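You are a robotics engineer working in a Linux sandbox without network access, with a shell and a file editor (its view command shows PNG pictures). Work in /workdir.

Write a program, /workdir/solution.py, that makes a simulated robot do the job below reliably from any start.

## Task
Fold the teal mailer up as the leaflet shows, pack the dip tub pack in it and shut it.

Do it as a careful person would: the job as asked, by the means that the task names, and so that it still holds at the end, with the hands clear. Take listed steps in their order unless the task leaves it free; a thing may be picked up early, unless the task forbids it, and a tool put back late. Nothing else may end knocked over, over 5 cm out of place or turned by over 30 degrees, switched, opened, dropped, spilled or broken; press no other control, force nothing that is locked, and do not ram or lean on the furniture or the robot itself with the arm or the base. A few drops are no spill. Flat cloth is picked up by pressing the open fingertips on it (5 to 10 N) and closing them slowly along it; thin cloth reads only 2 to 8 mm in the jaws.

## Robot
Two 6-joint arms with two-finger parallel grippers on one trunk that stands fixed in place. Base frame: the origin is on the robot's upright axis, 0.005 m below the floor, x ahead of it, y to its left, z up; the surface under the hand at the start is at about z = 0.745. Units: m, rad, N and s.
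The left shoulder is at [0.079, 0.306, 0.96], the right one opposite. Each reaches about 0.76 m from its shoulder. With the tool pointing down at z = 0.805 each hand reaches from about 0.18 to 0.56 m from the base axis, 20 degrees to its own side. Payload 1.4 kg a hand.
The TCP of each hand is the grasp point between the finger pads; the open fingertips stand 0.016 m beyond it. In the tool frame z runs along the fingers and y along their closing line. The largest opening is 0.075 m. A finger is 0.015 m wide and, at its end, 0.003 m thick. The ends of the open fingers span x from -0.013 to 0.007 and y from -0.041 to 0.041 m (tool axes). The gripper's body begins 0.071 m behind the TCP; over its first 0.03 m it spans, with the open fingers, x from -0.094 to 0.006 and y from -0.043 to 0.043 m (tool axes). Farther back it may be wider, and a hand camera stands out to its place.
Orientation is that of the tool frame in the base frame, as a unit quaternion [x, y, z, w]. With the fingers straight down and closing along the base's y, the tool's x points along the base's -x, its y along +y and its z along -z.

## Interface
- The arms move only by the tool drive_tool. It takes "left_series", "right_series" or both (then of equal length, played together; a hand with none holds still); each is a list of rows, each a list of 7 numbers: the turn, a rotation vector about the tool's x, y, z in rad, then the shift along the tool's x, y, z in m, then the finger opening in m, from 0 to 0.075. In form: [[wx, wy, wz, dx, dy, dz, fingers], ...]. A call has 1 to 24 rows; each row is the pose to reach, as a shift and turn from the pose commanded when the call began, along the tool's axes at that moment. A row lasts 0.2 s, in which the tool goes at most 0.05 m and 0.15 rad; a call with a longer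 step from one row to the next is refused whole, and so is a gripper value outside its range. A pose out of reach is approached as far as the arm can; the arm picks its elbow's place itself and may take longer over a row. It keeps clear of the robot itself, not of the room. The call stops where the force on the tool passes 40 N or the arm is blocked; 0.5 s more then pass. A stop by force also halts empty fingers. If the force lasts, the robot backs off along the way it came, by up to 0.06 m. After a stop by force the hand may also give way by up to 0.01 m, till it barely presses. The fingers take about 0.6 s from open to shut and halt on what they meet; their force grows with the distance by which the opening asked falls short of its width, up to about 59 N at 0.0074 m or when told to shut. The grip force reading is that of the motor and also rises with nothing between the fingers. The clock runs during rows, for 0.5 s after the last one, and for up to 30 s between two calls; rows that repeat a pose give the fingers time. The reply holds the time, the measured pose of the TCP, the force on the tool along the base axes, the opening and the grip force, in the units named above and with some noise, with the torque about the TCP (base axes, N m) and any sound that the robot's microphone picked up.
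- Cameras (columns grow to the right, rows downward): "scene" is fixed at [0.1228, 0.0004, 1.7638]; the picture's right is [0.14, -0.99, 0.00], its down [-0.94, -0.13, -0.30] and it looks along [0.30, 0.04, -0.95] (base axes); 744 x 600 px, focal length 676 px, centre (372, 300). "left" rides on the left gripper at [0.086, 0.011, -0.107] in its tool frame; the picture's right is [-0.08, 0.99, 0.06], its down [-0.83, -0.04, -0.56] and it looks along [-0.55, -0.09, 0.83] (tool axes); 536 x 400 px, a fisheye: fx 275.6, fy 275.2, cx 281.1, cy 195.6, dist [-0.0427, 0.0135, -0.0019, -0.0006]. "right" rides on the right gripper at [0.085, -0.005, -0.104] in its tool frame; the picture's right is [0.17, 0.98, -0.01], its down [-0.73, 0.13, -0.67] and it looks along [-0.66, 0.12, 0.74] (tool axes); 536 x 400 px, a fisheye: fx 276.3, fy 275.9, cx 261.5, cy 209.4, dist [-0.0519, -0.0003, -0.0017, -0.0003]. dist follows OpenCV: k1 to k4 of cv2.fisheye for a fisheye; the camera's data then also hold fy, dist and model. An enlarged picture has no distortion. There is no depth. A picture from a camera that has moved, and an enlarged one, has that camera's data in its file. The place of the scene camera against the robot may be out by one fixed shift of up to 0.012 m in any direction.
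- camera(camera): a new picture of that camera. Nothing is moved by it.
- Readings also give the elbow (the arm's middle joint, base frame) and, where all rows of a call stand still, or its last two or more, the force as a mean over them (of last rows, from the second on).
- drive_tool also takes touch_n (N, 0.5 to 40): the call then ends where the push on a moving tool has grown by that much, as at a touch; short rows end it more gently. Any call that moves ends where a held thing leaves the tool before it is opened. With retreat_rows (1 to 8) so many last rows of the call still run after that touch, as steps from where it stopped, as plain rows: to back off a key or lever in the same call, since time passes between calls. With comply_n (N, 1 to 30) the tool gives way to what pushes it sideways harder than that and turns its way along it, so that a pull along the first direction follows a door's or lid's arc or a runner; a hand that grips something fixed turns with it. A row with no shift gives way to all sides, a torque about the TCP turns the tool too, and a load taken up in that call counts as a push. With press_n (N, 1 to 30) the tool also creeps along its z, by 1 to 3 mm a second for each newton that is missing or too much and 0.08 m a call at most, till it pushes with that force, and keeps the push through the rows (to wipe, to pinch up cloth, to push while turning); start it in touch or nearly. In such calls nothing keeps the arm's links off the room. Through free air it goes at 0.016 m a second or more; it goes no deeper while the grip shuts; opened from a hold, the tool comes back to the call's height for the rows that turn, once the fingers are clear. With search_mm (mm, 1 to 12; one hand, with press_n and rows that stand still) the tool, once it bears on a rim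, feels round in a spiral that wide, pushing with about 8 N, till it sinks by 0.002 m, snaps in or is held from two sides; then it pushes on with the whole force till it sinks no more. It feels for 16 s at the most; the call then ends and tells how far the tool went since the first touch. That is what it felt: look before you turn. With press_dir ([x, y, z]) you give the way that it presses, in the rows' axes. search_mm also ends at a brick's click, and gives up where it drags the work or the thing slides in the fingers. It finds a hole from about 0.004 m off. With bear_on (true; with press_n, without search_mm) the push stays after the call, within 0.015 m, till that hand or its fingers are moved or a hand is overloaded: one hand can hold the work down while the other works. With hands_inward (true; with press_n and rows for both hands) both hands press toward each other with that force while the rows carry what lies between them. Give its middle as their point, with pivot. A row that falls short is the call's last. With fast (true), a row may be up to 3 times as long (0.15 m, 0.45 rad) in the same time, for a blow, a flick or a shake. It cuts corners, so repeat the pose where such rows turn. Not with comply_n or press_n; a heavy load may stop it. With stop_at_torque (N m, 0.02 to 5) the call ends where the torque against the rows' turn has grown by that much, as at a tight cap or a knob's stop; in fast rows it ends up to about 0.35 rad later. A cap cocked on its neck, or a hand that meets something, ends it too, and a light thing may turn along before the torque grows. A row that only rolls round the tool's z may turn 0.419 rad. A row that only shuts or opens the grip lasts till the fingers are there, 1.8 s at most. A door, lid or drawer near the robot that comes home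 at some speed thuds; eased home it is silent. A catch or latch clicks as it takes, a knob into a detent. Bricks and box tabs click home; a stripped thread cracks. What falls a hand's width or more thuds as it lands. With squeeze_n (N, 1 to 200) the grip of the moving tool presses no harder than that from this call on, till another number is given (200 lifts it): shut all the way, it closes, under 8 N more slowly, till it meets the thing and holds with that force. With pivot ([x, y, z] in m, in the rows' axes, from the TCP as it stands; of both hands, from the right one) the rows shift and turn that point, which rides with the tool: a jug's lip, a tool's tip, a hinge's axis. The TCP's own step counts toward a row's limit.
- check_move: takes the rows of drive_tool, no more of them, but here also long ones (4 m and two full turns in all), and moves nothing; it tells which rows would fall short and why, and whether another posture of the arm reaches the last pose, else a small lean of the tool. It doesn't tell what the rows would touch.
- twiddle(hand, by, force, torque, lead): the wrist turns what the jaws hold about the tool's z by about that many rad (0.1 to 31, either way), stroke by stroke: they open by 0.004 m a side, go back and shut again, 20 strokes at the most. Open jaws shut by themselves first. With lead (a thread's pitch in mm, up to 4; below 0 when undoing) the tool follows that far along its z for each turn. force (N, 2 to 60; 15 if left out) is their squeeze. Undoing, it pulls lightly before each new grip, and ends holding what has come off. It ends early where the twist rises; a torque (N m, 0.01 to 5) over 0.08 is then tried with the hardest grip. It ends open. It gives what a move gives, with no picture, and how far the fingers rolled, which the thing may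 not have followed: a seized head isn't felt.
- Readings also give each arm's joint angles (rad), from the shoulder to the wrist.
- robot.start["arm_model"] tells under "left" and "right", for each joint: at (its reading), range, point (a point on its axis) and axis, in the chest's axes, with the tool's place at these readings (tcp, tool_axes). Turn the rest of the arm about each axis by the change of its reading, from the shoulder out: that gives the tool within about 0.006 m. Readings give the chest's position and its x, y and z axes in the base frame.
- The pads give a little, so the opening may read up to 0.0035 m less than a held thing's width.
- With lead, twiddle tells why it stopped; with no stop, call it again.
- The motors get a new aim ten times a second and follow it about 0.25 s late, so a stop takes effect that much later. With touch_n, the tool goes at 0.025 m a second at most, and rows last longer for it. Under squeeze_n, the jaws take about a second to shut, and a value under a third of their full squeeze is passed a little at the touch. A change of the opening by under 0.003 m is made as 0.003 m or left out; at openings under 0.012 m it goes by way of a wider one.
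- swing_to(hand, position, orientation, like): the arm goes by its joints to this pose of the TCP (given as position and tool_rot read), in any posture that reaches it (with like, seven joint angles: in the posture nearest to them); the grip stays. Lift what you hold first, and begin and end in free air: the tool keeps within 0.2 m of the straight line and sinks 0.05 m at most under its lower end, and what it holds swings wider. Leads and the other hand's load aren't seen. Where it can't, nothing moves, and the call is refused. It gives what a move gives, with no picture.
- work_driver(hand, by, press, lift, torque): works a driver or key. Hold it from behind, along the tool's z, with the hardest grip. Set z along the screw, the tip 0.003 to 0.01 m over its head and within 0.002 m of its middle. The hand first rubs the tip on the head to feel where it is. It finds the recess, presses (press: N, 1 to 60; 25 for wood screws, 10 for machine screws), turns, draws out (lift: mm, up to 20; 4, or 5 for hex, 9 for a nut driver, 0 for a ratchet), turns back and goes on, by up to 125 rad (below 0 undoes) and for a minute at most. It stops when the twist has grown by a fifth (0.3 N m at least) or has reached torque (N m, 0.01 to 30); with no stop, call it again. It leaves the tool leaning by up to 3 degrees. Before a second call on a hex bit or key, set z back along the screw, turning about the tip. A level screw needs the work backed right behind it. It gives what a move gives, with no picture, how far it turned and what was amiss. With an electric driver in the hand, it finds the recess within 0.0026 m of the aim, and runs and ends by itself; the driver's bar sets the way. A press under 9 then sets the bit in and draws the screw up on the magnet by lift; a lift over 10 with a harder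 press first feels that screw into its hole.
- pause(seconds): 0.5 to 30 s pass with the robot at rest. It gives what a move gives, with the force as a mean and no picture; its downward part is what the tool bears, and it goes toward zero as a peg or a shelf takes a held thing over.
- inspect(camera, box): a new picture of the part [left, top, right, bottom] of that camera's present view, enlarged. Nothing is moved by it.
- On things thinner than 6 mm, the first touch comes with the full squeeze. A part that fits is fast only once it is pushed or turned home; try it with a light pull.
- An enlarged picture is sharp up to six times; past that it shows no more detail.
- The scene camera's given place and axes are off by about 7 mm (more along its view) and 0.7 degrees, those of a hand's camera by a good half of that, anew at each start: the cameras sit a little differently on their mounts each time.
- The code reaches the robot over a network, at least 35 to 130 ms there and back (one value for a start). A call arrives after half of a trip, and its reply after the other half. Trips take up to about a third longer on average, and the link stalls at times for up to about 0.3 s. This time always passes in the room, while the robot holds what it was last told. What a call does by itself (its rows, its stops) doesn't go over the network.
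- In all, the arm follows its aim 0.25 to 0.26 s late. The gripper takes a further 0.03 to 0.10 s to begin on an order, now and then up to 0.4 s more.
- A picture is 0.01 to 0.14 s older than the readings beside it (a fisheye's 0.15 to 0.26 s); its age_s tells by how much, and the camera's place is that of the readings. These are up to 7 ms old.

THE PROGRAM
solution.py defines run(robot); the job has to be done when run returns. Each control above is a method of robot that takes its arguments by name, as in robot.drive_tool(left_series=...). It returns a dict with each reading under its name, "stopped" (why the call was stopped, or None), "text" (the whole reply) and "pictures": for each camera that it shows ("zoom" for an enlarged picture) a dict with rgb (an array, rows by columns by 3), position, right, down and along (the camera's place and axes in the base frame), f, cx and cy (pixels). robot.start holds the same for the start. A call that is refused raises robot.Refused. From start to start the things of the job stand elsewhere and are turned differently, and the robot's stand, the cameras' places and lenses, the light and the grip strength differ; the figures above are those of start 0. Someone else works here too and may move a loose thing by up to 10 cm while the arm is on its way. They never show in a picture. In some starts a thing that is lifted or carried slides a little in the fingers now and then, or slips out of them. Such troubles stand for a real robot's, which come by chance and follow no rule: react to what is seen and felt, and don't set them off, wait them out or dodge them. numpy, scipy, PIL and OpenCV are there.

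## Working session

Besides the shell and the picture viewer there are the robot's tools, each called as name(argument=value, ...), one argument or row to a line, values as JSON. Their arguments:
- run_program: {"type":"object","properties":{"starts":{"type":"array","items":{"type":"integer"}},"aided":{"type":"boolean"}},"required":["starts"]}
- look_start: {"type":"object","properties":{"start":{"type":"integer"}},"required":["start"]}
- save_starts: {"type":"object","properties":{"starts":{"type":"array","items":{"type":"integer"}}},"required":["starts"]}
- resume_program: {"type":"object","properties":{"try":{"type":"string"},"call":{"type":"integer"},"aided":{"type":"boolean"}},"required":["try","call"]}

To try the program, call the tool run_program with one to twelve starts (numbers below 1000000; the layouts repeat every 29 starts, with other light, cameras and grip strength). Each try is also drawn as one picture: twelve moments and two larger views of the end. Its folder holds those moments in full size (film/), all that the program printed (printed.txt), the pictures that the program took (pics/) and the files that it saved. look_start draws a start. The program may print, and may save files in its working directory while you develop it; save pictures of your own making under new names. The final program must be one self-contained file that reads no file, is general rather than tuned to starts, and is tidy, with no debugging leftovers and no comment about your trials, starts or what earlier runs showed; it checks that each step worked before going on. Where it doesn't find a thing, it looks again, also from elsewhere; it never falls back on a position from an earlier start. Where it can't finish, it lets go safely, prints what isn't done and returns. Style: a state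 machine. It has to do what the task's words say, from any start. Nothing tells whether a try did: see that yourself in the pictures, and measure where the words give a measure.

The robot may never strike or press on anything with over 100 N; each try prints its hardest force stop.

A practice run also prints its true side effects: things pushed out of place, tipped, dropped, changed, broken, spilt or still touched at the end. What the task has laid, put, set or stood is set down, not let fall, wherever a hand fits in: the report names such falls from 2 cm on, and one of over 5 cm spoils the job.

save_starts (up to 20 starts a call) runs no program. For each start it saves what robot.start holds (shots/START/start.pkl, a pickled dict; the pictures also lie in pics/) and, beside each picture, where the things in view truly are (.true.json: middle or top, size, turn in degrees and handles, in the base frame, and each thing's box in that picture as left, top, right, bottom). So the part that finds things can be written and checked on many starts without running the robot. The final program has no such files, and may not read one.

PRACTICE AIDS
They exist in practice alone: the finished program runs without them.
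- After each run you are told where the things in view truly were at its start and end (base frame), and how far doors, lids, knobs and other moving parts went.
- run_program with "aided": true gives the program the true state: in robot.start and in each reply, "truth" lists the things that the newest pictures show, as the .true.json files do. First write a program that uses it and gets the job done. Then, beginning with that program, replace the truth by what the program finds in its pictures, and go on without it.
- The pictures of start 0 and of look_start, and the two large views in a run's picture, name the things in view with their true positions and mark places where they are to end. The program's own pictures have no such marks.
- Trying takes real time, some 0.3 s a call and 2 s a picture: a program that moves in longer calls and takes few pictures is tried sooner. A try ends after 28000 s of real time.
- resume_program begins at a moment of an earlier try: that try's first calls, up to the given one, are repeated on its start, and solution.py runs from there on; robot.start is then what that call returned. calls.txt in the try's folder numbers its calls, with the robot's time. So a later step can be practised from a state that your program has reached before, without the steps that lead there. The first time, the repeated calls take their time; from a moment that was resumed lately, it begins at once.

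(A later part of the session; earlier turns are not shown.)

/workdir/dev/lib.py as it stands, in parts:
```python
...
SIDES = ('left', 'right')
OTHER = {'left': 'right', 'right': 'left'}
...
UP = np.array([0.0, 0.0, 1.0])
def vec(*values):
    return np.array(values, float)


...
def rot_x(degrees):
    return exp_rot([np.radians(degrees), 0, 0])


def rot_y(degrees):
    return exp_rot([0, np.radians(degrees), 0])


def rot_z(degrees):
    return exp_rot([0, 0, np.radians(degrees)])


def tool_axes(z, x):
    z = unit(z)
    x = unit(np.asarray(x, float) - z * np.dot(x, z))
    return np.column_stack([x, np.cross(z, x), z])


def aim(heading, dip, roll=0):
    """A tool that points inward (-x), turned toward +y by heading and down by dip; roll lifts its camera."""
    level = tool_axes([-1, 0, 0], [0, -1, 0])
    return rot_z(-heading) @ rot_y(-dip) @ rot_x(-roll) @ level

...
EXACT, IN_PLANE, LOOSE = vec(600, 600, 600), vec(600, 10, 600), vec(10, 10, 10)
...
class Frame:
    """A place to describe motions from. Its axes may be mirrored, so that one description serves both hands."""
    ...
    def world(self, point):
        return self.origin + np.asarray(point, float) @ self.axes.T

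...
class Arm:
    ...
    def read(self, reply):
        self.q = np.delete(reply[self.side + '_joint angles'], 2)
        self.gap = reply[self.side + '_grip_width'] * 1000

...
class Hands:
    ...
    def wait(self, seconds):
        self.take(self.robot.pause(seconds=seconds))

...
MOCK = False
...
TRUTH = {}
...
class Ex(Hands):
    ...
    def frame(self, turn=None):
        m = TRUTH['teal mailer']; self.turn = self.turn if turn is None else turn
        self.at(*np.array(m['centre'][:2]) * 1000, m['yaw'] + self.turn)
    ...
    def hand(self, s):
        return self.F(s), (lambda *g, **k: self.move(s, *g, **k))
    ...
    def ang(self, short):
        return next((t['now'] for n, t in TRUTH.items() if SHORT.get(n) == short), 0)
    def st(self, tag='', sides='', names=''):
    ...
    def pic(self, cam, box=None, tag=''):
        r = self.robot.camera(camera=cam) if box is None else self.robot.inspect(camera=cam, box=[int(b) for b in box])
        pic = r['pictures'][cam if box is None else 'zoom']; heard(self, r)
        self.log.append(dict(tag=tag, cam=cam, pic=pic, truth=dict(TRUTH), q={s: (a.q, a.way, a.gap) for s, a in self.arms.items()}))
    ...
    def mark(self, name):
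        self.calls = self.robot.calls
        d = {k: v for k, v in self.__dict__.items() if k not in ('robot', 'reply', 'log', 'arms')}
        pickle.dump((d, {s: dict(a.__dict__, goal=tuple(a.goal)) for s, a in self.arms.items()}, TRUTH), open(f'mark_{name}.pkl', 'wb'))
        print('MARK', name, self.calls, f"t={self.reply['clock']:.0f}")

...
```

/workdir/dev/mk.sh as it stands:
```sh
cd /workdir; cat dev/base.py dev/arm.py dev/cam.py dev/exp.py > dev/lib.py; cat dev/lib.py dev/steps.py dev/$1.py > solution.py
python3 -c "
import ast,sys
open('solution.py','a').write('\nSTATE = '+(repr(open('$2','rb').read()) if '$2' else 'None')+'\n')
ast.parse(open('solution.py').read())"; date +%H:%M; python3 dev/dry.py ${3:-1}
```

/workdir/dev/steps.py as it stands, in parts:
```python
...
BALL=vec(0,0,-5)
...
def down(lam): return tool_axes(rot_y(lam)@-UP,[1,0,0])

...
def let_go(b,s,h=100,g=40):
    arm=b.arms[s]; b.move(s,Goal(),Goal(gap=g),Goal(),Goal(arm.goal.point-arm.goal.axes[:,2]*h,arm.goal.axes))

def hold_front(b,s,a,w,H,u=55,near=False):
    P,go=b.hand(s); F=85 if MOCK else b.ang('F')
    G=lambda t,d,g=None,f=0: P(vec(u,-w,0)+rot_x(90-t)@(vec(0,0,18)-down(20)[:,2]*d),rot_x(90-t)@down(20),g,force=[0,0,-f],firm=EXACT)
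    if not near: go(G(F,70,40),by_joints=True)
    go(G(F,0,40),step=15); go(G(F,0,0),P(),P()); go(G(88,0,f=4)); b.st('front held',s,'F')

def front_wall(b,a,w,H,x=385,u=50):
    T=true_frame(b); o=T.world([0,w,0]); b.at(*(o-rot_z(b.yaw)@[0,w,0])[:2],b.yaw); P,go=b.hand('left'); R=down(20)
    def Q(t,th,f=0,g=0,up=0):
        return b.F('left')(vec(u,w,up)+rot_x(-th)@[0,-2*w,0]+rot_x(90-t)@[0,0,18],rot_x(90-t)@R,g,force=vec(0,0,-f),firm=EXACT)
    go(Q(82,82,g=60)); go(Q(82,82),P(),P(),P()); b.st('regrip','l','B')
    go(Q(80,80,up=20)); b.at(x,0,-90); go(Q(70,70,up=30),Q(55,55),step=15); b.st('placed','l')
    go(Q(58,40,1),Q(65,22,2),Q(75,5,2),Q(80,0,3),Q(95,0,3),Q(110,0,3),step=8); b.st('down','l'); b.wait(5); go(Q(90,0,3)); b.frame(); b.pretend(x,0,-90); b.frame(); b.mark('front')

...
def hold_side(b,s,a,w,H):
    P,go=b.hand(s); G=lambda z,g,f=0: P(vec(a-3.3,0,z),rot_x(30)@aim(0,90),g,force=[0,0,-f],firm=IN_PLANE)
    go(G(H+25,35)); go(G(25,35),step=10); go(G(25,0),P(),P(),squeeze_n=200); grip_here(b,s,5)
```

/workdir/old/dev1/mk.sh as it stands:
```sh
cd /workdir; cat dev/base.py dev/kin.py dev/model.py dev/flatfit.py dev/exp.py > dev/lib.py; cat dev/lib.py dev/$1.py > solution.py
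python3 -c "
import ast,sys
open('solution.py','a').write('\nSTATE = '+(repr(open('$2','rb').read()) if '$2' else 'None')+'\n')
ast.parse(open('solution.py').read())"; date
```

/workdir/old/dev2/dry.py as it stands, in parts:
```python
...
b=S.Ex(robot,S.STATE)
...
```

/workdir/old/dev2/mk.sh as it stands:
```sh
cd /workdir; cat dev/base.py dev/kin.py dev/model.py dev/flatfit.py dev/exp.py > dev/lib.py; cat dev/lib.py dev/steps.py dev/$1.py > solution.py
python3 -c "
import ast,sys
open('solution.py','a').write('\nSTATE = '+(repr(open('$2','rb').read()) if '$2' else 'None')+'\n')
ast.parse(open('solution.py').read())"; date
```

```bash
cd /workdir && cat >> dev/steps.py <<'E'

def pack_in(b,a,w,H):
    t=TRUTH['dip tub pack']; c=np.array(t['centre'])*1000; yaw=(t['yaw']+90)%180-90
    K=Frame([c[0],c[1],b.z0-1.5],rot_z(yaw+180)); P,go=b.hand('right'); R=lambda lean: rot_y(lean)@tool_axes(-UP,[1,0,0])
    go(K([0,0,90],R(20),75),by_joints=True); go(K([0,0,16],R(20),firm=EXACT),step=12); go(P(gap=0),P(),P(),P(),squeeze_n=12); b.st('gripped','r'); b.pic('right')
    go(K([0,0,110],R(20))); go(P([20,-25,110],R(20),firm=EXACT),by_joints=True); b.pic('right'); b.frame(); P,go=b.hand('right')
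    go(P([0,-3,85],R(20),firm=EXACT)); go(P([0,0,19],force=[0,0,-1]),step=10); b.st('placed','r'); go(P(gap=62),P(),P([0,0,90])); go(P([a+30,-40,120])); b.pic('scene'); print(TRUTH['dip tub pack'])

def wing(b,s,a,w,H,wait=8):
    P,go=b.hand(s); nm=s[0].upper()+'w lid'
    def E(t,f=0,r=None):
        d=rot_z(-t); r=r or np.interp(t,[30,90,150],[28,27,32])
        return P(vec(a-10.7,w+4,H+1.15*w)+d@[r,6.5,0],aim(np.interp(t,[0,60,140],[-5,0,55]),30),0,at=BALL,force=d@[0,-f,0])
    go(E(-15,r=90),by_joints=True); go(E(-30,r=34)); b.st('pre',s)
    go(*[E(t,f=1.5) for t in (0,30,60,90)],step=8); b.st('90',s,nm)
    go(*[E(t,f=2) for t in (115,135,155)],step=8); b.st('150',s,nm); b.wait(wait)
    go(*[E(t) for t in (125,100,70)],E(55,r=80),step=15); b.st('rest','',nm)
E
sed -i 's/G=lambda z,g,f=0: P(vec(a-3.3,0,z),rot_x(30)@aim(0,90),g,force=\[0,0,-f\],firm=IN_PLANE)/G=lambda z,g,f=0: P(vec(a-3.3,5-z*.8,z),rot_x(40)@aim(0,90),g,force=[0,0,-f],firm=IN_PLANE)/' dev/steps.py
cat > dev/e20.py <<'E'
def main(b, a, w, H):
    d=a,w,H; b.frame(); let_go(b,'right',70,30); L,gol=b.hand('left'); gol(L([a+120,-30,120]))
    pack_in(b,*d); b.frame(); b.mark('pack')
    hold_side(b,'left',*d); b.frame(); wing(b,'right',*d); let_go(b,'left',70,30); b.frame()
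    hold_side(b,'right',*d); b.frame(); L,gol=b.hand('left'); gol(L([a+90,-30,110])); wing(b,'left',*d); b.mark('wings')
E
sh dev/mk.sh e20 runs/067_start1/mark_lside.pkl
```

```text
10:47
{'name': 'dip tub pack', 'centre': [0.604, -0.197, 0.756], 'size': [0.135, 0.047, 0.04], 'yaw': 151.0, 'tilt': 0, 'foot_top_z': [0.735, 0.776]}
dry ok
```

resume_program(
  try="067_start1",
  call=262,
  aided=true,
)

```text
start 1: the program ran to its end; ended at 430 s after 31 calls; force stops 0; side effects: none; picture: runs/068_start1/film.png
truly, at the start (base frame, m): teal mailer middle [0.304, 0.076, 0.737], turned -93.0 degrees; dip tub pack middle [0.604, -0.197, 0.756], turned 151.0 degrees; teal mailer inside top [0.308, 0.076, 0.738], turned -93.0 degrees; teal mailer left outer wall middle [0.311, 0.199, 0.737], turned to -0.0 degrees (shut 90.0, open 0.0); teal mailer left front ear middle [0.234, 0.195, 0.737], turned to -0.0 degrees (shut 90.0, open 0.0); teal mailer left wall top middle [0.313, 0.229, 0.737], turned to 0.0 degrees (shut 90.0, open 0.0); teal mailer left back ear middle [0.387, 0.187, 0.737], turned to 0.0 degrees (shut 90.0, open 0.0); teal mailer left inner wall middle [0.314, 0.259, 0.737], turned to 0.0 degrees (shut 90.0, open 0.0); teal mailer front wall middle [0.227, 0.08, 0.737], turned to -0.0 degrees (shut 90.0, open 0.0); teal mailer back wall middle [0.382, 0.072, 0.737], turned to -0.0 degrees (shut 90.0, open 0.0); teal mailer left lid wing middle [0.465, 0.171, 0.737], turned to 0.0 degrees (shut 90.0, open 0.0); teal mailer lid middle [0.459, 0.068, 0.737], turned to -0.0 degrees (shut 90.0, open 0.0); teal mailer right outer wall middle [0.298, -0.047, 0.737], turned to -0.0 degrees (shut 90.0, open 0.0); teal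 mailer right front ear middle [0.221, -0.035, 0.737], turned to -0.0 degrees (shut 90.0, open 0.0); teal mailer right back ear middle [0.375, -0.043, 0.737], turned to 0.0 degrees (shut 90.0, open 0.0); teal mailer right wall top middle [0.296, -0.077, 0.737], turned to 0.0 degrees (shut 90.0, open 0.0)
truly, at the end (base frame, m): teal mailer middle [0.205, 0.136, 0.796], turned -99.0 degrees; dip tub pack middle [0.303, 0.042, 0.759], turned -94.0 degrees; teal mailer inside top [0.206, 0.136, 0.792], turned -99.0 degrees; teal mailer left wall top middle [0.273, 0.219, 0.787], turned to 82.5 degrees (shut 90.0, open 0.0); teal mailer left front ear middle [0.249, 0.223, 0.82], turned to 89.5 degrees (shut 90.0, open 0.0); teal mailer right front ear middle [0.218, 0.04, 0.82], turned to 89.5 degrees (shut 90.0, open 0.0); teal mailer left lid wing middle [0.316, 0.223, 0.737], turned to 1.4 degrees (shut 90.0, open 0.0); teal mailer left inner wall middle [0.247, 0.219, 0.791], turned to 96.6 degrees (shut 90.0, open 0.0); teal mailer left outer wall middle [0.247, 0.226, 0.791], turned to 89.5 degrees (shut 90.0, open 0.0); teal mailer right wall top middle [0.243, 0.036, 0.787], turned to 79.9 degrees (shut 90.0, open 0.0); teal mailer right outer wall middle [0.215, 0.037, 0.791], turned to 89.6 degrees (shut 90.0, open 0.0); teal mailer front wall middle [0.238, 0.13, 0.842], turned to 90.9 degrees (shut 90.0, open 0.0); teal mailer right inner wall middle [0.218, 0.043, 0.791], turned to 99.2 degrees (shut 90.0, open 0.0); teal mailer left back ear middle [0.241, 0.224, 0.763], turned to 89.4 degrees (shut 90.0, open 0.0); teal mailer right lid wing middle [0.282, 0.018, 0.737], turned to 0.0 degrees (shut 90.0, open 0.0); teal mailer tuck flap middle [0.37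, 0.108, 0.737], turned to 1.1 degrees (shut 90.0, open 0.0)
truly, parts that move: teal mailer left outer wall turns from 90 (shut) to 0 (open) degrees: -0 at the start, -0 to 90.5 on the way, 89.5 at the end; teal mailer left front ear turns from 90 (shut) to 0 (open) degrees: -0 at the start, -0 to 96.1 on the way, 89.5 at the end; teal mailer left wall top turns from 90 (shut) to 0 (open) degrees: 0 at the start, 0 to 98.9 on the way, 82.5 at the end; teal mailer left back ear turns from 90 (shut) to 0 (open) degrees: 0 at the start, 0 to 92.5 on the way, 89.4 at the end; teal mailer left inner wall turns from 90 (shut) to 0 (open) degrees: 0 at the start, 0 to 109.1 on the way, 96.6 at the end; teal mailer front wall turns from 90 (shut) to 0 (open) degrees: -0 at the start, -0 to 91.4 on the way, 90.9 at the end; teal mailer back wall turns from 90 (shut) to 0 (open) degrees: -0 at the start, -0 to 90.1 on the way, 90.1 at the end; teal mailer left lid wing turns from 90 (shut) to 0 (open) degrees: 0 at the start, -1.3 to 1.4 on the way, 1.4 at the end
gripped r[188 214 14] e[1 0 -1] F[0 0 -1] g41.9 m[-1 53 51]-92/89 
placed r[5 1 14] e[5 1 -5] F[0 -1 2] g41.8 m[-83 -100 58]-97/97 B=90 F=91 Li=97 Lt=82 lid=7 
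{'name': 'dip tub pack', 'centre': [0.303, 0.042, 0.759], 'size': [0.135, 0.047, 0.04], 'yaw': -94.0, 'tilt': 0, 'foot_top_z': [0.738, 0.779]}
MARK pack 289 t=429
  CHECK 0 left h(row 10: the arm would meet the robot's body; short by 0.018 m and 0.087 rad; no
  CHECK 8 left h(row 11: the arm would meet the robot's body; short by 0.017 m and 0.087 rad; no
  CHECK 16 left h(row 11: the arm would meet the robot's body; short by 0.017 m and 0.087 rad; no
  CHECK 28 left h(row 12: the arm would meet the robot's body; short by 0.017 m and 0.105 rad; no
ERR Trouble('the robot is in its own way') hold_side go(G(H+25,35)); go(G(25,35),step=10); go(G(25,0),P(),P(),squeeze_n=200); grip_here(b,s,5)
err l[102 154 120] e[-1 0 0] F[0 0 0] g30.2 r[201 91 121] e[-1 1 1] F[0 0 0] g61.8 m[0 0 59]-99/99
```

```bash
cd /workdir
sed -i "s/b.frame(); let_go(b,'right',70,30); L,gol=b.hand('left'); gol(L(\[a+120,-30,120\]))/b.frame(); let_go(b,'right',70,30); b.go({s:[b.F(s)([a+150,-40,130])] for s in SIDES})/" dev/e20.py
sed -i "s/go(K(\[0,0,110\],R(20))); go(P(\[20,-25,110\],R(20),firm=EXACT),by_joints=True);/go(K([0,0,110],R(20))); go(P([a+150,-25,110],R(20),firm=EXACT),by_joints=True); go(P([20,-20,110]));/" dev/steps.py
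sh dev/mk.sh e20 runs/067_start1/mark_lside.pkl
```

```text
10:50
{'name': 'dip tub pack', 'centre': [0.604, -0.197, 0.756], 'size': [0.135, 0.047, 0.04], 'yaw': 151.0, 'tilt': 0, 'foot_top_z': [0.735, 0.776]}
dry ok
```

resume_program(
  try="067_start1",
  call=262,
  aided=true,
)

```text
start 1: the program ran to its end; ended at 514 s after 76 calls; force stops 0; side effects: none; picture: runs/069_start1/film.png
truly, at the start (base frame, m): teal mailer middle [0.304, 0.076, 0.737], turned -93.0 degrees; dip tub pack middle [0.604, -0.197, 0.756], turned 151.0 degrees; teal mailer inside top [0.308, 0.076, 0.738], turned -93.0 degrees; teal mailer left outer wall middle [0.311, 0.199, 0.737], turned to -0.0 degrees (shut 90.0, open 0.0); teal mailer left front ear middle [0.234, 0.195, 0.737], turned to -0.0 degrees (shut 90.0, open 0.0); teal mailer left wall top middle [0.313, 0.229, 0.737], turned to 0.0 degrees (shut 90.0, open 0.0); teal mailer left back ear middle [0.387, 0.187, 0.737], turned to 0.0 degrees (shut 90.0, open 0.0); teal mailer left inner wall middle [0.314, 0.259, 0.737], turned to 0.0 degrees (shut 90.0, open 0.0); teal mailer front wall middle [0.227, 0.08, 0.737], turned to -0.0 degrees (shut 90.0, open 0.0); teal mailer back wall middle [0.382, 0.072, 0.737], turned to -0.0 degrees (shut 90.0, open 0.0); teal mailer left lid wing middle [0.465, 0.171, 0.737], turned to 0.0 degrees (shut 90.0, open 0.0); teal mailer lid middle [0.459, 0.068, 0.737], turned to -0.0 degrees (shut 90.0, open 0.0); teal mailer right outer wall middle [0.298, -0.047, 0.737], turned to -0.0 degrees (shut 90.0, open 0.0); teal mailer right front ear middle [0.221, -0.035, 0.737], turned to -0.0 degrees (shut 90.0, open 0.0); teal mailer right back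 ear middle [0.375, -0.043, 0.737], turned to 0.0 degrees (shut 90.0, open 0.0); teal mailer right wall top middle [0.296, -0.077, 0.737], turned to 0.0 degrees (shut 90.0, open 0.0)
truly, at the end (base frame, m): teal mailer middle [0.509, -0.037, 0.737], turned -54.0 degrees; dip tub pack middle [0.505, -0.035, 0.759], turned -60.0 degrees; teal mailer inside top [0.512, -0.035, 0.738], turned -54.0 degrees; teal mailer left lid wing middle [0.487, 0.076, 0.841], turned to 1.0 degrees (shut 90.0, open 0.0); teal mailer front wall middle [0.468, -0.067, 0.764], turned to 90.6 degrees (shut 90.0, open 0.0); teal mailer right wall top middle [0.563, -0.112, 0.792], turned to 80.0 degrees (shut 90.0, open 0.0); teal mailer right inner wall middle [0.561, -0.109, 0.766], turned to 99.2 degrees (shut 90.0, open 0.0); teal mailer right outer wall middle [0.565, -0.115, 0.764], turned to 89.6 degrees (shut 90.0, open 0.0); teal mailer left wall top middle [0.454, 0.038, 0.792], turned to 79.8 degrees (shut 90.0, open 0.0); teal mailer left outer wall middle [0.453, 0.041, 0.764], turned to 89.6 degrees (shut 90.0, open 0.0); teal mailer left inner wall middle [0.457, 0.035, 0.766], turned to 99.3 degrees (shut 90.0, open 0.0); teal mailer back wall middle [0.55, -0.007, 0.764], turned to 90.5 degrees (shut 90.0, open 0.0); teal mailer lid middle [0.549, -0.008, 0.841], turned to 1.3 degrees (shut 90.0, open 0.0); teal mailer right lid wing middle [0.61, -0.092, 0.841], turned to -1.0 degrees (shut 90.0, open 0.0); teal mailer left front ear middle [0.431, 0.021, 0.763], turned to 89.5 degrees (shut 90.0, open 0.0); teal mailer tuck flap middle [0.547, -0.01, 0.913], turned to 0.4 degrees (shut 90.0, open 0.0)
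truly, parts that move: teal mailer left outer wall turns from 90 (shut) to 0 (open) degrees: -0 at the start, -0 to 89.6 on the way, 89.6 at the end; teal mailer left front ear turns from 90 (shut) to 0 (open) degrees: -0 at the start, -0 to 89.5 on the way, 89.5 at the end; teal mailer left wall top turns from 90 (shut) to 0 (open) degrees: 0 at the start, 0 to 79.8 on the way, 79.8 at the end; teal mailer left back ear turns from 90 (shut) to 0 (open) degrees: 0 at the start, 0 to 89.6 on the way, 89.5 at the end; teal mailer left inner wall turns from 90 (shut) to 0 (open) degrees: 0 at the start, 0 to 99.5 on the way, 99.3 at the end; teal mailer front wall turns from 90 (shut) to 0 (open) degrees: -0 at the start, -0 to 91.4 on the way, 90.6 at the end; teal mailer back wall turns from 90 (shut) to 0 (open) degrees: -0 at the start, -0 to 90.6 on the way, 90.5 at the end; teal mailer left lid wing turns from 90 (shut) to 0 (open) degrees: 0 at the start, -1.3 to 1.2 on the way, 1 at the end
gripped r[187 217 14] e[1 2 -1] F[0 -1 1] g41.9 m[0 0 0]-92 lid=-2 
placed r[-1 3 24] e[-1 3 5] F[0 0 -1] g41.9 m[0 0 0]-92 
{'name': 'dip tub pack', 'centre': [0.404, -0.004, 0.759], 'size': [0.135, 0.047, 0.04], 'yaw': -92.0, 'tilt': 0, 'foot_top_z': [0.738, 0.779]}
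MARK pack 292 t=434
pre r[108 76 112] e[-4 -2 -1] F[2 -1 2] m[-7 7 0]-77 B=90 F=91 
90 r[87 24 114] e[-5 -5 1] F[0 1 0] m[-7 7 0]-77 lid=-1 Rw=-1 
150 r[58 41 117] e[-1 5 4] F[0 0 1] m[-7 7 0]-77 lid=-1 Rw=-1 
rest m[-7 7 0]-77 lid=-1 Rw=-1 
pre l[107 72 110] e[-5 -6 -3] F[2 1 1] m[0 0 0]-73 
  STOP stopped in row 6 (right hand): the held thing left the tool;
90 l[87 24 115] e[-4 -4 3] F[0 0 0] m[1 -21 0]-59 Lw=1 lid=1 
150 l[59 43 126] e[0 8 13] F[-2 2 -2] m[26 -31 0]-54 Lw=1 lid=1 
rest m[26 -31 0]-54 Lw=1 lid=1 
MARK wings 338 t=514
```

View /workdir/runs/069_start1/film.png

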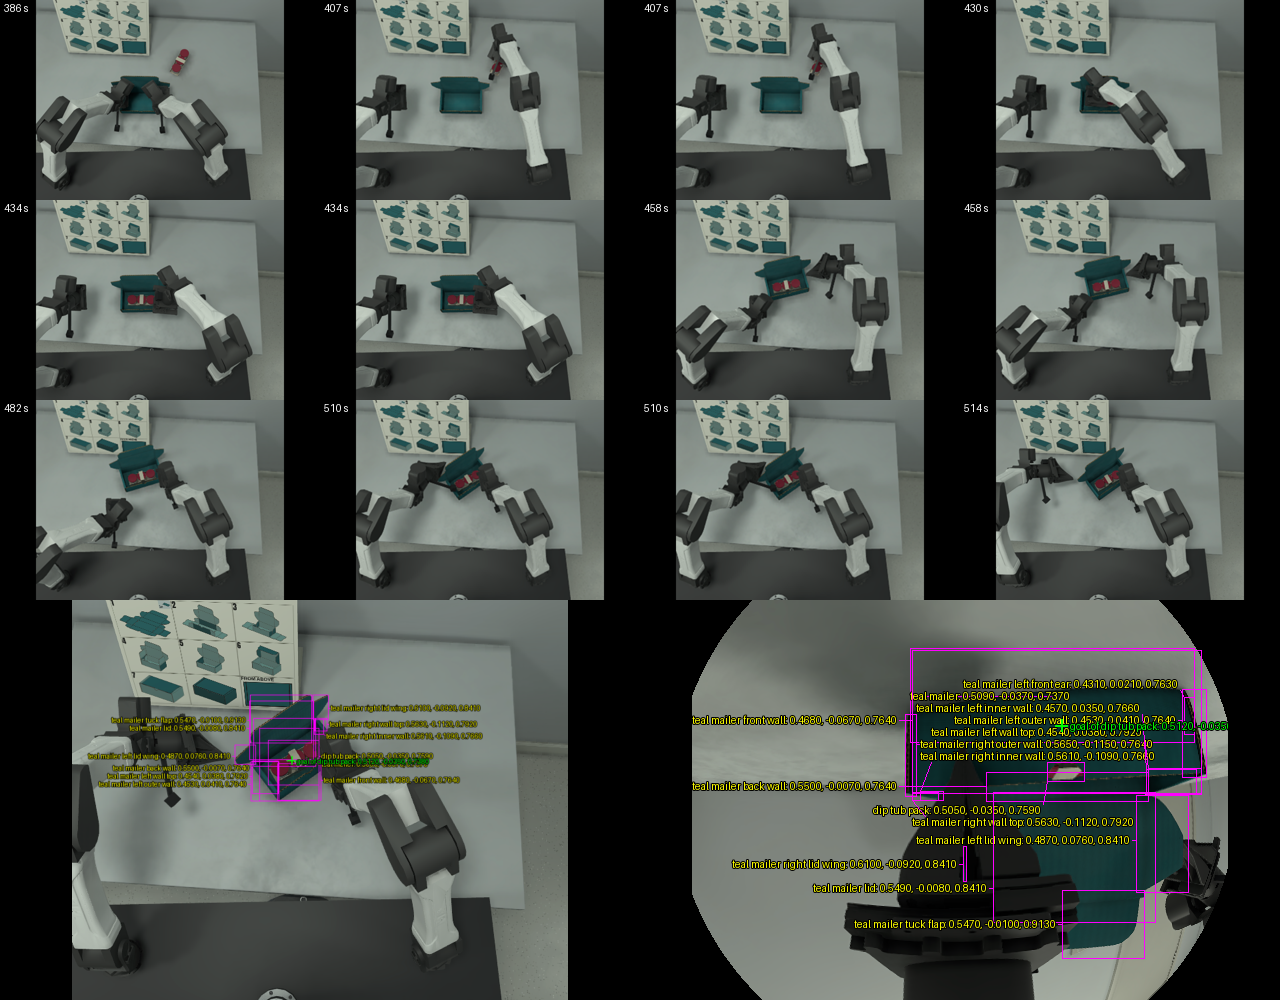

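```bash
cd /workdir
sed -i 's/P(vec(a-3.3,5-z\*.8,z),rot_x(40)/P(vec(a-3.3,0,z),rot_x(35)/' dev/steps.py
sed -i 's/go(E(-15,r=90),by_joints=True); go(E(-30,r=34))/go(E(-12,r=110),E(-30,r=34))/' dev/steps.py
cat >> dev/steps.py <<'E'

def stage(b,s,a):
    P,go=b.hand(s); go(P([a+140,-40,130],aim(20,55),0))

def flap(b,s,a,w,H,u=35):
    P,go=b.hand(s); l=2*w-3; nm='lid flap'
    def G(psi,phi,r,g,tool=None,f=0,up=0):
        R=rot_x(psi+phi if tool is None else tool)@down(25)
        return P(vec(u,w,H)+rot_x(psi)@(vec(0,0,l)+rot_x(phi)@[0,1.5*up,r]),R,g,at=vec(0,up*g/2*np.sign(down(25)[1,1]),0),force=rot_x(psi)@[0,f,0],firm=IN_PLANE)
    go(G(0,0,75,50),by_joints=True); go(G(0,0,16,50),step=12); go(G(0,0,16,0),P(),P(),squeeze_n=200); b.st('flap',s,nm)
    go(G(0,20,16,0,f=1),G(-5,50,16,0,f=1),step=8); b.st('50',s,nm)
    go(G(-10,75,16,0,f=1),G(-15,100,16,0,f=1),step=8); b.st('100',s,nm); b.wait(6)
    go(G(-5,60,16,0),G(0,55,16,30),G(0,55,90,30),step=12); b.st('rest','',nm)
E
cat > dev/e20.py <<'E'
def main(b, a, w, H):
    d=a,w,H; b.frame(); stage(b,'right',a)
    hold_side(b,'right',*d); b.frame(); flap(b,'left',*d); stage(b,'left',a); b.frame(); b.mark('flap')
    wing(b,'left',*d); stage(b,'left',a); let_go(b,'right',70,30); stage(b,'right',a); b.frame()
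    hold_front(b,'left',*d); b.frame(); wing(b,'right',*d); b.mark('wings')
E
sh dev/mk.sh e20 runs/069_start1/mark_pack.pkl
```

```text
10:57
dry ok
```

resume_program(
  try="069_start1",
  call=292,
  aided=true,
)

```text
start 1: the program ran to its end; ended at 472 s after 26 calls; force stops 0; side effects: tub mailer flap is still touched; tub mailer right side is still touched; tub mailer right inner is still touched; picture: runs/070_start1/film.png
truly, at the start (base frame, m): teal mailer middle [0.304, 0.076, 0.737], turned -93.0 degrees; dip tub pack middle [0.604, -0.197, 0.756], turned 151.0 degrees; teal mailer inside top [0.308, 0.076, 0.738], turned -93.0 degrees; teal mailer left outer wall middle [0.311, 0.199, 0.737], turned to -0.0 degrees (shut 90.0, open 0.0); teal mailer left front ear middle [0.234, 0.195, 0.737], turned to -0.0 degrees (shut 90.0, open 0.0); teal mailer left wall top middle [0.313, 0.229, 0.737], turned to 0.0 degrees (shut 90.0, open 0.0); teal mailer left back ear middle [0.387, 0.187, 0.737], turned to 0.0 degrees (shut 90.0, open 0.0); teal mailer left inner wall middle [0.314, 0.259, 0.737], turned to 0.0 degrees (shut 90.0, open 0.0); teal mailer front wall middle [0.227, 0.08, 0.737], turned to -0.0 degrees (shut 90.0, open 0.0); teal mailer back wall middle [0.382, 0.072, 0.737], turned to -0.0 degrees (shut 90.0, open 0.0); teal mailer left lid wing middle [0.465, 0.171, 0.737], turned to 0.0 degrees (shut 90.0, open 0.0); teal mailer lid middle [0.459, 0.068, 0.737], turned to -0.0 degrees (shut 90.0, open 0.0); teal mailer right outer wall middle [0.298, -0.047, 0.737], turned to -0.0 degrees (shut 90.0, open 0.0); teal mailer right front ear middle [0.221, -0.035, 0.737], turned to -0.0 degrees (shut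 90.0, open 0.0); teal mailer right back ear middle [0.375, -0.043, 0.737], turned to 0.0 degrees (shut 90.0, open 0.0); teal mailer right wall top middle [0.296, -0.077, 0.737], turned to 0.0 degrees (shut 90.0, open 0.0)
truly, at the end (base frame, m): teal mailer middle [0.403, -0.007, 0.737], turned -89.0 degrees; dip tub pack middle [0.404, -0.005, 0.759], turned -91.0 degrees; teal mailer right inner wall middle [0.404, -0.096, 0.766], turned to 100.5 degrees (shut 90.0, open 0.0); teal mailer right outer wall middle [0.404, -0.103, 0.764], turned to 90.4 degrees (shut 90.0, open 0.0); teal mailer right wall top middle [0.404, -0.099, 0.792], turned to 79.9 degrees (shut 90.0, open 0.0); teal mailer right front ear middle [0.375, -0.1, 0.763], turned to 89.9 degrees (shut 90.0, open 0.0); teal mailer tuck flap middle [0.453, -0.006, 0.89], turned to 97.1 degrees (shut 90.0, open 0.0); teal mailer lid middle [0.466, -0.006, 0.84], turned to -9.3 degrees (shut 90.0, open 0.0); teal mailer left lid wing middle [0.465, 0.098, 0.84], turned to -1.3 degrees (shut 90.0, open 0.0); teal mailer right lid wing middle [0.468, -0.11, 0.84], turned to 0.0 degrees (shut 90.0, open 0.0); teal mailer front wall middle [0.351, -0.007, 0.764], turned to 89.4 degrees (shut 90.0, open 0.0); teal mailer back wall middle [0.455, -0.006, 0.764], turned to 87.5 degrees (shut 90.0, open 0.0); teal mailer left wall top middle [0.401, 0.086, 0.792], turned to 79.7 degrees (shut 90.0, open 0.0); teal mailer left inner wall middle [0.401, 0.082, 0.766], turned to 99.4 degrees (shut 90.0, open 0.0); teal mailer left outer wall middle [0.401, 0.089, 0.764], turned to 89.6 degrees (shut 90.0, open 0.0); teal mailer left front ear middle [0.372, 0.086, 0.763], turned to 89.4 degrees (shut 90.0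, open 0.0)
truly, parts that move: teal mailer left outer wall turns from 90 (shut) to 0 (open) degrees: -0 at the start, -0 to 89.6 on the way, 89.6 at the end; teal mailer left front ear turns from 90 (shut) to 0 (open) degrees: -0 at the start, -0 to 89.4 on the way, 89.4 at the end; teal mailer left wall top turns from 90 (shut) to 0 (open) degrees: 0 at the start, 0 to 79.7 on the way, 79.7 at the end; teal mailer left back ear turns from 90 (shut) to 0 (open) degrees: 0 at the start, 0 to 0 on the way, 0 at the end; teal mailer left inner wall turns from 90 (shut) to 0 (open) degrees: 0 at the start, 0 to 99.5 on the way, 99.4 at the end; teal mailer front wall turns from 90 (shut) to 0 (open) degrees: -0 at the start, -0 to 89.4 on the way, 89.4 at the end; teal mailer back wall turns from 90 (shut) to 0 (open) degrees: -0 at the start, -0 to 89.8 on the way, 87.5 at the end; teal mailer left lid wing turns from 90 (shut) to 0 (open) degrees: 0 at the start, -1.3 to 0 on the way, -1.3 at the end
flap l[34 51 166] e[-1 0 -3] F[0 0 1] g2.1 m[0 0 0]-90 B=89 lid=1 flap=-0 
50 l[36 44 162] e[1 -5 -2] F[-1 5 -2] g2.1 m[0 0 0]-90 lid=2 flap=42 
100 l[36 62 153] e[1 1 2] F[0 0 -1] g2.1 m[3 0 0]-89 lid=-10 flap=97 
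  CHECK 0 left h(row 3: the arm would meet the other arm; short by 0.007 m and 0.035 rad; anothe
  CHECK 8 left h(row 3: the arm would meet the other arm; short by 0.007 m and 0.035 rad; anothe
  CHECK 16 left h(row 3: the arm would meet the other arm; short by 0.007 m and 0.035 rad; anothe
  CHECK 28 left h(row 3: the arm would meet the other arm; short by 0.007 m and 0.035 rad; anothe
ERR Trouble('the robot is in its own way') flap go(G(-5,60,16,0),G(0,55,16,30),G(0,55,90,30),step=12); b.st('rest','',nm)
err l[36 61 154] e[1 0 2] F[0 1 -1] g2.1 r[95 0 25] e[3 1 -1] F[0 -1 -4] g8.7 m[3 0 0]-89 B=88
```

```bash
cd /workdir && sed -i "s/go(G(-5,60,16,0),G(0,55,16,30),G(0,55,90,30),step=12)/go(G(-5,65,16,0),step=12); b.st('back',s,nm); go(G(-3,60,16,35)); u+=90; go(G(-3,60,50,35))/" dev/steps.py; sed -i 's/def flap(b,s,a,w,H,u=35)/def flap(b,s,a,w,H,u=50)/' dev/steps.py; sh dev/mk.sh e20 runs/069_start1/mark_pack.pkl
```

```text
11:09
  dev l [0 11 0] [0.9 0.7 2.4 -1.5 2.2 -1.5] flap: go(G(-10,75,16,0,f=1),G(-15,100,16,0,f=1),step=8); b.st('100
dry ok
```

resume_program(
  try="069_start1",
  call=292,
  aided=true,
)

```text
start 1: the program ran to its end; ended at 540 s after 63 calls; force stops 0; side effects: none; picture: runs/071_start1/film.png
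truly, at the start (base frame, m): teal mailer middle [0.304, 0.076, 0.737], turned -93.0 degrees; dip tub pack middle [0.604, -0.197, 0.756], turned 151.0 degrees; teal mailer inside top [0.308, 0.076, 0.738], turned -93.0 degrees; teal mailer left outer wall middle [0.311, 0.199, 0.737], turned to -0.0 degrees (shut 90.0, open 0.0); teal mailer left front ear middle [0.234, 0.195, 0.737], turned to -0.0 degrees (shut 90.0, open 0.0); teal mailer left wall top middle [0.313, 0.229, 0.737], turned to 0.0 degrees (shut 90.0, open 0.0); teal mailer left back ear middle [0.387, 0.187, 0.737], turned to 0.0 degrees (shut 90.0, open 0.0); teal mailer left inner wall middle [0.314, 0.259, 0.737], turned to 0.0 degrees (shut 90.0, open 0.0); teal mailer front wall middle [0.227, 0.08, 0.737], turned to -0.0 degrees (shut 90.0, open 0.0); teal mailer back wall middle [0.382, 0.072, 0.737], turned to -0.0 degrees (shut 90.0, open 0.0); teal mailer left lid wing middle [0.465, 0.171, 0.737], turned to 0.0 degrees (shut 90.0, open 0.0); teal mailer lid middle [0.459, 0.068, 0.737], turned to -0.0 degrees (shut 90.0, open 0.0); teal mailer right outer wall middle [0.298, -0.047, 0.737], turned to -0.0 degrees (shut 90.0, open 0.0); teal mailer right front ear middle [0.221, -0.035, 0.737], turned to -0.0 degrees (shut 90.0, open 0.0); teal mailer right back ear middle [0.375, -0.043, 0.737], turned to 0.0 degrees (shut 90.0, open 0.0); teal mailer right wall top middle [0.296, -0.077, 0.737], turned to 0.0 degrees (shut 90.0, open 0.0)
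truly, at the end (base frame, m): teal mailer middle [0.407, -0.047, 0.737], turned -116.0 degrees; dip tub pack middle [0.413, -0.043, 0.759], turned -115.0 degrees; teal mailer inside top [0.411, -0.048, 0.738], turned -116.0 degrees; teal mailer right lid wing middle [0.406, -0.162, 0.841], turned to 0.6 degrees (shut 90.0, open 0.0); teal mailer left front ear middle [0.422, 0.049, 0.763], turned to 89.5 degrees (shut 90.0, open 0.0); teal mailer front wall middle [0.361, -0.024, 0.764], turned to 90.3 degrees (shut 90.0, open 0.0); teal mailer left inner wall middle [0.446, 0.033, 0.766], turned to 99.2 degrees (shut 90.0, open 0.0); teal mailer left outer wall middle [0.449, 0.04, 0.764], turned to 89.6 degrees (shut 90.0, open 0.0); teal mailer left wall top middle [0.448, 0.037, 0.792], turned to 79.9 degrees (shut 90.0, open 0.0); teal mailer right wall top middle [0.367, -0.13, 0.792], turned to 79.8 degrees (shut 90.0, open 0.0); teal mailer left back ear middle [0.473, 0.024, 0.763], turned to 89.5 degrees (shut 90.0, open 0.0); teal mailer right outer wall middle [0.365, -0.133, 0.764], turned to 89.6 degrees (shut 90.0, open 0.0); teal mailer right inner wall middle [0.368, -0.127, 0.766], turned to 99.3 degrees (shut 90.0, open 0.0); teal mailer left lid wing middle [0.486, 0.027, 0.841], turned to 33.9 degrees (shut 90.0, open 0.0); teal mailer lid middle [0.452, -0.068, 0.841], turned to 1.0 degrees (shut 90.0, open 0.0); teal mailer back wall middle [0.453, -0.069, 0.764], turned to 90.6 degrees (shut 90.0, open 0.0)
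truly, parts that move: teal mailer left outer wall turns from 90 (shut) to 0 (open) degrees: -0 at the start, -0 to 90.5 on the way, 89.6 at the end; teal mailer left front ear turns from 90 (shut) to 0 (open) degrees: -0 at the start, -0 to 90.2 on the way, 89.5 at the end; teal mailer left wall top turns from 90 (shut) to 0 (open) degrees: 0 at the start, 0 to 79.9 on the way, 79.9 at the end; teal mailer left back ear turns from 90 (shut) to 0 (open) degrees: 0 at the start, 0 to 89.5 on the way, 89.5 at the end; teal mailer left inner wall turns from 90 (shut) to 0 (open) degrees: 0 at the start, 0 to 99.4 on the way, 99.2 at the end; teal mailer front wall turns from 90 (shut) to 0 (open) degrees: -0 at the start, -0 to 90.3 on the way, 90.3 at the end; teal mailer back wall turns from 90 (shut) to 0 (open) degrees: -0 at the start, -0 to 91.4 on the way, 90.6 at the end; teal mailer left lid wing turns from 90 (shut) to 0 (open) degrees: 0 at the start, -1.3 to 61.1 on the way, 33.9 at the end
flap l[50 52 166] e[0 1 -3] F[0 0 0] g2.1 m[0 0 0]-90 B=89 lid=1 flap=-1 
50 l[52 45 163] e[2 -4 -2] F[-1 4 -1] g2.1 m[0 1 0]-90 lid=2 flap=42 
100 l[51 62 154] e[1 1 2] F[0 -1 0] g2.1 m[3 1 0]-89 B=88 lid=-9 flap=97 
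back l[52 47 160] e[2 1 -1] F[-2 4 -3] g2.1 m[0 6 0]-92 lid=3 flap=58 
rest m[0 5 0]-91 B=89 lid=1 flap=56 
MARK flap 323 t=482
pre l[110 76 110] e[-2 -2 -3] F[1 0 1] m[0 0 0]-90 
90 l[95 35 114] e[3 7 1] F[-2 -1 0] m[0 -7 0]-87 B=91 Lw=15 lid=6 flap=44 
150 l[80 53 115] e[21 17 2] F[-7 3 -3] m[9 4 0]-92 Lw=60 lid=4 
rest m[8 2 0]-90 Lw=34 lid=2 
front held l[33 -13 54] e[-22 39 36] F[-2 0 -15] m[66 30 0]-98 F=90 flap=50 
pre r[110 76 111] e[-1 -2 -2] F[1 0 1] m[0 0 0]-98 
90 r[89 24 114] e[-3 -5 1] F[-1 1 0] m[1 -25 0]-111 lid=2 Rw=2 
150 r[59 43 122] e[0 8 9] F[0 0 0] m[-25 -34 0]-116 lid=1 Rw=1 
rest m[-25 -34 0]-116 lid=1 Rw=1 
MARK wings 355 t=540
```

```bash
cd /workdir
python3 - <<'E'
s=open('/workdir/dev/steps.py').read()
i=s.index("def wing(b"); j=s.index("def flap(b")
s=s[:i]+'''def wing(b,s,a,w,H,wait=8):
    P,go=b.hand(s); nm=s[0].upper()+'w lid'
    def E(t,f=0,r=None):
        d=rot_z(-t); r=r or np.interp(t,[30,90,150],[32,30,34])
        return P(vec(a-10.7,w-2.5*f*d[0,0],H+1.15*w)+d@[r,6.5,0],aim(np.interp(t,[0,60,140],[-5,0,55]),30),0,at=BALL,force=d@[0,-f,0])
    approach(b,s,a,E(-12,r=110)); go(E(-30,r=38)); b.st('pre',s)
    go(*[E(t,f=3) for t in (0,30)],step=8); b.st('30',s,nm)
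    go(*[E(t,f=2.5) for t in (60,90)],step=8); b.st('90',s,nm)
    go(*[E(t,f=2.5) for t in (115,135,152)],step=8); b.st('150',s,nm); b.wait(wait)
    go(*[E(t) for t in (125,100,70)],E(55,r=80),step=15); b.st('rest','',nm); stage(b,s,a)

def stage(b,s,a):
    P,go=b.hand(s); go(P([a+160,-30,130],firm=LOOSE))

def approach(b,s,a,goal):
    P,go=b.hand(s); go(goal._replace(point=P.world([a+160,-30,130]),firm=LOOSE),by_joints=True); go(goal)

'''+s[j:]
i=s.index("def hold_front(b"); j=s.index("def front_wall(b")
s=s[:i]+'''def hold_front(b,s,a,w,H,u=55,f=4,z=18):
    P,go=b.hand(s); F=85 if MOCK else b.ang('F')
    G=lambda t,d,g=None,f=0: P(vec(u,-w,0)+rot_x(90-t)@(vec(0,0,z)-down(20)[:,2]*d),rot_x(90-t)@down(20),g,force=[0,0,-f],firm=EXACT)
    approach(b,s,a,G(F,70,40))
    go(G(F,0,40),step=15); go(G(F,0,0),P(),P(),squeeze_n=200); go(G(88,0,f=f)); b.st('front held',s,'F')

'''+s[j:]
open('/workdir/dev/steps.py','w').write(s)
E
cat > dev/e20.py <<'E'
def main(b, a, w, H):
    d=a,w,H; b.frame(); stage(b,'right',a)
    for s in SIDES:
        hold_front(b,s,*d,u=35,f=20,z=28); b.frame(); wing(b,OTHER[s],*d); b.mark(s[0]+'held'); let_go(b,s,60,30); stage(b,s,a); b.frame()
    b.mark('wings')
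E
sh dev/mk.sh e20 runs/069_start1/mark_pack.pkl
```

```text
11:13
dry ok
```

resume_program(
  try="069_start1",
  call=292,
  aided=true,
)

```text
start 1: the program ran to its end; ended at 538 s after 68 calls; force stops 0; side effects: none; picture: runs/072_start1/film.png
truly, at the start (base frame, m): teal mailer middle [0.304, 0.076, 0.737], turned -93.0 degrees; dip tub pack middle [0.604, -0.197, 0.756], turned 151.0 degrees; teal mailer inside top [0.308, 0.076, 0.738], turned -93.0 degrees; teal mailer left outer wall middle [0.311, 0.199, 0.737], turned to -0.0 degrees (shut 90.0, open 0.0); teal mailer left front ear middle [0.234, 0.195, 0.737], turned to -0.0 degrees (shut 90.0, open 0.0); teal mailer left wall top middle [0.313, 0.229, 0.737], turned to 0.0 degrees (shut 90.0, open 0.0); teal mailer left back ear middle [0.387, 0.187, 0.737], turned to 0.0 degrees (shut 90.0, open 0.0); teal mailer left inner wall middle [0.314, 0.259, 0.737], turned to 0.0 degrees (shut 90.0, open 0.0); teal mailer front wall middle [0.227, 0.08, 0.737], turned to -0.0 degrees (shut 90.0, open 0.0); teal mailer back wall middle [0.382, 0.072, 0.737], turned to -0.0 degrees (shut 90.0, open 0.0); teal mailer left lid wing middle [0.465, 0.171, 0.737], turned to 0.0 degrees (shut 90.0, open 0.0); teal mailer lid middle [0.459, 0.068, 0.737], turned to -0.0 degrees (shut 90.0, open 0.0); teal mailer right outer wall middle [0.298, -0.047, 0.737], turned to -0.0 degrees (shut 90.0, open 0.0); teal mailer right front ear middle [0.221, -0.035, 0.737], turned to -0.0 degrees (shut 90.0, open 0.0); teal mailer right back ear middle [0.375, -0.043, 0.737], turned to 0.0 degrees (shut 90.0, open 0.0); teal mailer right wall top middle [0.296, -0.077, 0.737], turned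 to 0.0 degrees (shut 90.0, open 0.0)
truly, at the end (base frame, m): teal mailer middle [0.401, -0.008, 0.737], turned -91.0 degrees; dip tub pack middle [0.403, -0.006, 0.759], turned -93.0 degrees; teal mailer inside top [0.404, -0.008, 0.738], turned -91.0 degrees; teal mailer right lid wing middle [0.435, -0.109, 0.84], turned to 35.4 degrees (shut 90.0, open 0.0); teal mailer left lid wing middle [0.44, 0.092, 0.84], turned to 34.9 degrees (shut 90.0, open 0.0); teal mailer right wall top middle [0.399, -0.1, 0.792], turned to 79.9 degrees (shut 90.0, open 0.0); teal mailer left wall top middle [0.403, 0.085, 0.792], turned to 79.7 degrees (shut 90.0, open 0.0); teal mailer right outer wall middle [0.398, -0.104, 0.764], turned to 89.6 degrees (shut 90.0, open 0.0); teal mailer right inner wall middle [0.399, -0.097, 0.766], turned to 99.2 degrees (shut 90.0, open 0.0); teal mailer left outer wall middle [0.403, 0.089, 0.764], turned to 89.6 degrees (shut 90.0, open 0.0); teal mailer left front ear middle [0.374, 0.086, 0.763], turned to 89.5 degrees (shut 90.0, open 0.0); teal mailer left inner wall middle [0.403, 0.081, 0.766], turned to 99.4 degrees (shut 90.0, open 0.0); teal mailer tuck flap middle [0.446, -0.009, 0.913], turned to -0.0 degrees (shut 90.0, open 0.0); teal mailer lid middle [0.449, -0.009, 0.841], turned to 1.8 degrees (shut 90.0, open 0.0); teal mailer front wall middle [0.35, -0.006, 0.764], turned to 89.9 degrees (shut 90.0, open 0.0); teal mailer back wall middle [0.452, -0.009, 0.764], turned to 90.7 degrees (shut 90.0, open 0.0)
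truly, parts that move: teal mailer left outer wall turns from 90 (shut) to 0 (open) degrees: -0 at the start, -0 to 89.6 on the way, 89.6 at the end; teal mailer left front ear turns from 90 (shut) to 0 (open) degrees: -0 at the start, -0 to 89.5 on the way, 89.5 at the end; teal mailer left wall top turns from 90 (shut) to 0 (open) degrees: 0 at the start, 0 to 79.7 on the way, 79.7 at the end; teal mailer left back ear turns from 90 (shut) to 0 (open) degrees: 0 at the start, 0 to 0 on the way, 0 at the end; teal mailer left inner wall turns from 90 (shut) to 0 (open) degrees: 0 at the start, 0 to 99.4 on the way, 99.4 at the end; teal mailer front wall turns from 90 (shut) to 0 (open) degrees: -0 at the start, -0 to 91.4 on the way, 89.9 at the end; teal mailer back wall turns from 90 (shut) to 0 (open) degrees: -0 at the start, -0 to 91.4 on the way, 90.7 at the end; teal mailer left lid wing turns from 90 (shut) to 0 (open) degrees: 0 at the start, -1.3 to 62.6 on the way, 34.9 at the end
front held l[38 -56 24] e[3 -4 -4] F[1 0 -17] g2.3 m[0 -1 1]-90/2 F=90 
pre r[113 73 113] e[-2 -3 0] F[1 1 1] m[0 0 2]-90/2 B=89 
30 r[114 32 116] e[-2 -2 3] F[-1 -1 0] m[0 -1 4]-90/4 B=91 F=91 lid=9 Rw=12 
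90 r[94 32 120] e[2 10 7] F[-3 -1 -1] m[0 -1 4]-90/4 lid=11 Rw=16 
150 r[79 56 118] e[21 21 5] F[-7 3 -2] m[-5 1 0]-88/1 F=88 lid=3 Rw=63 
rest m[-5 1 2]-88/2 lid=2 Rw=36 
MARK lheld 323 t=482
front held r[38 -54 26] e[3 -2 -2] F[0 0 -17] g2.5 m[0 0 2]-90/2 F=90 
pre l[112 74 110] e[-3 -2 -3] F[2 0 1] m[0 0 2]-90/2 
30 l[114 32 116] e[-2 -2 3] F[-1 -2 0] m[0 0 4]-90/4 Lw=15 lid=9 
90 l[92 32 120] e[1 11 8] F[-2 -2 -1] m[0 0 4]-90/5 Lw=16 lid=12 
150 l[81 55 116] e[23 19 3] F[-8 4 -3] m[5 2 1]-92/1 Lw=62 lid=5 
rest m[5 2 3]-92/3 Lw=35 lid=2 
MARK rheld 356 t=532
MARK wings 360 t=538
```

```bash
cd /workdir
sed -i 's/w-2.5\*f\*d\[0,0\],H+1.15\*w)/w-2*f*d[0,0],H+.68*w)/; s/np.interp(t,\[30,90,150\],\[32,30,34\])/np.interp(t,[30,90,150],[30,28,32])/; s/go(G(88,0,f=f))/go(G(88 if f<5 else 92,0,f=f))/' dev/steps.py; sed -i 's/f=20,z=28/f=14,z=28/' dev/e20.py; sh dev/mk.sh e20 runs/069_start1/mark_pack.pkl
```

```text
11:20
dry ok
```

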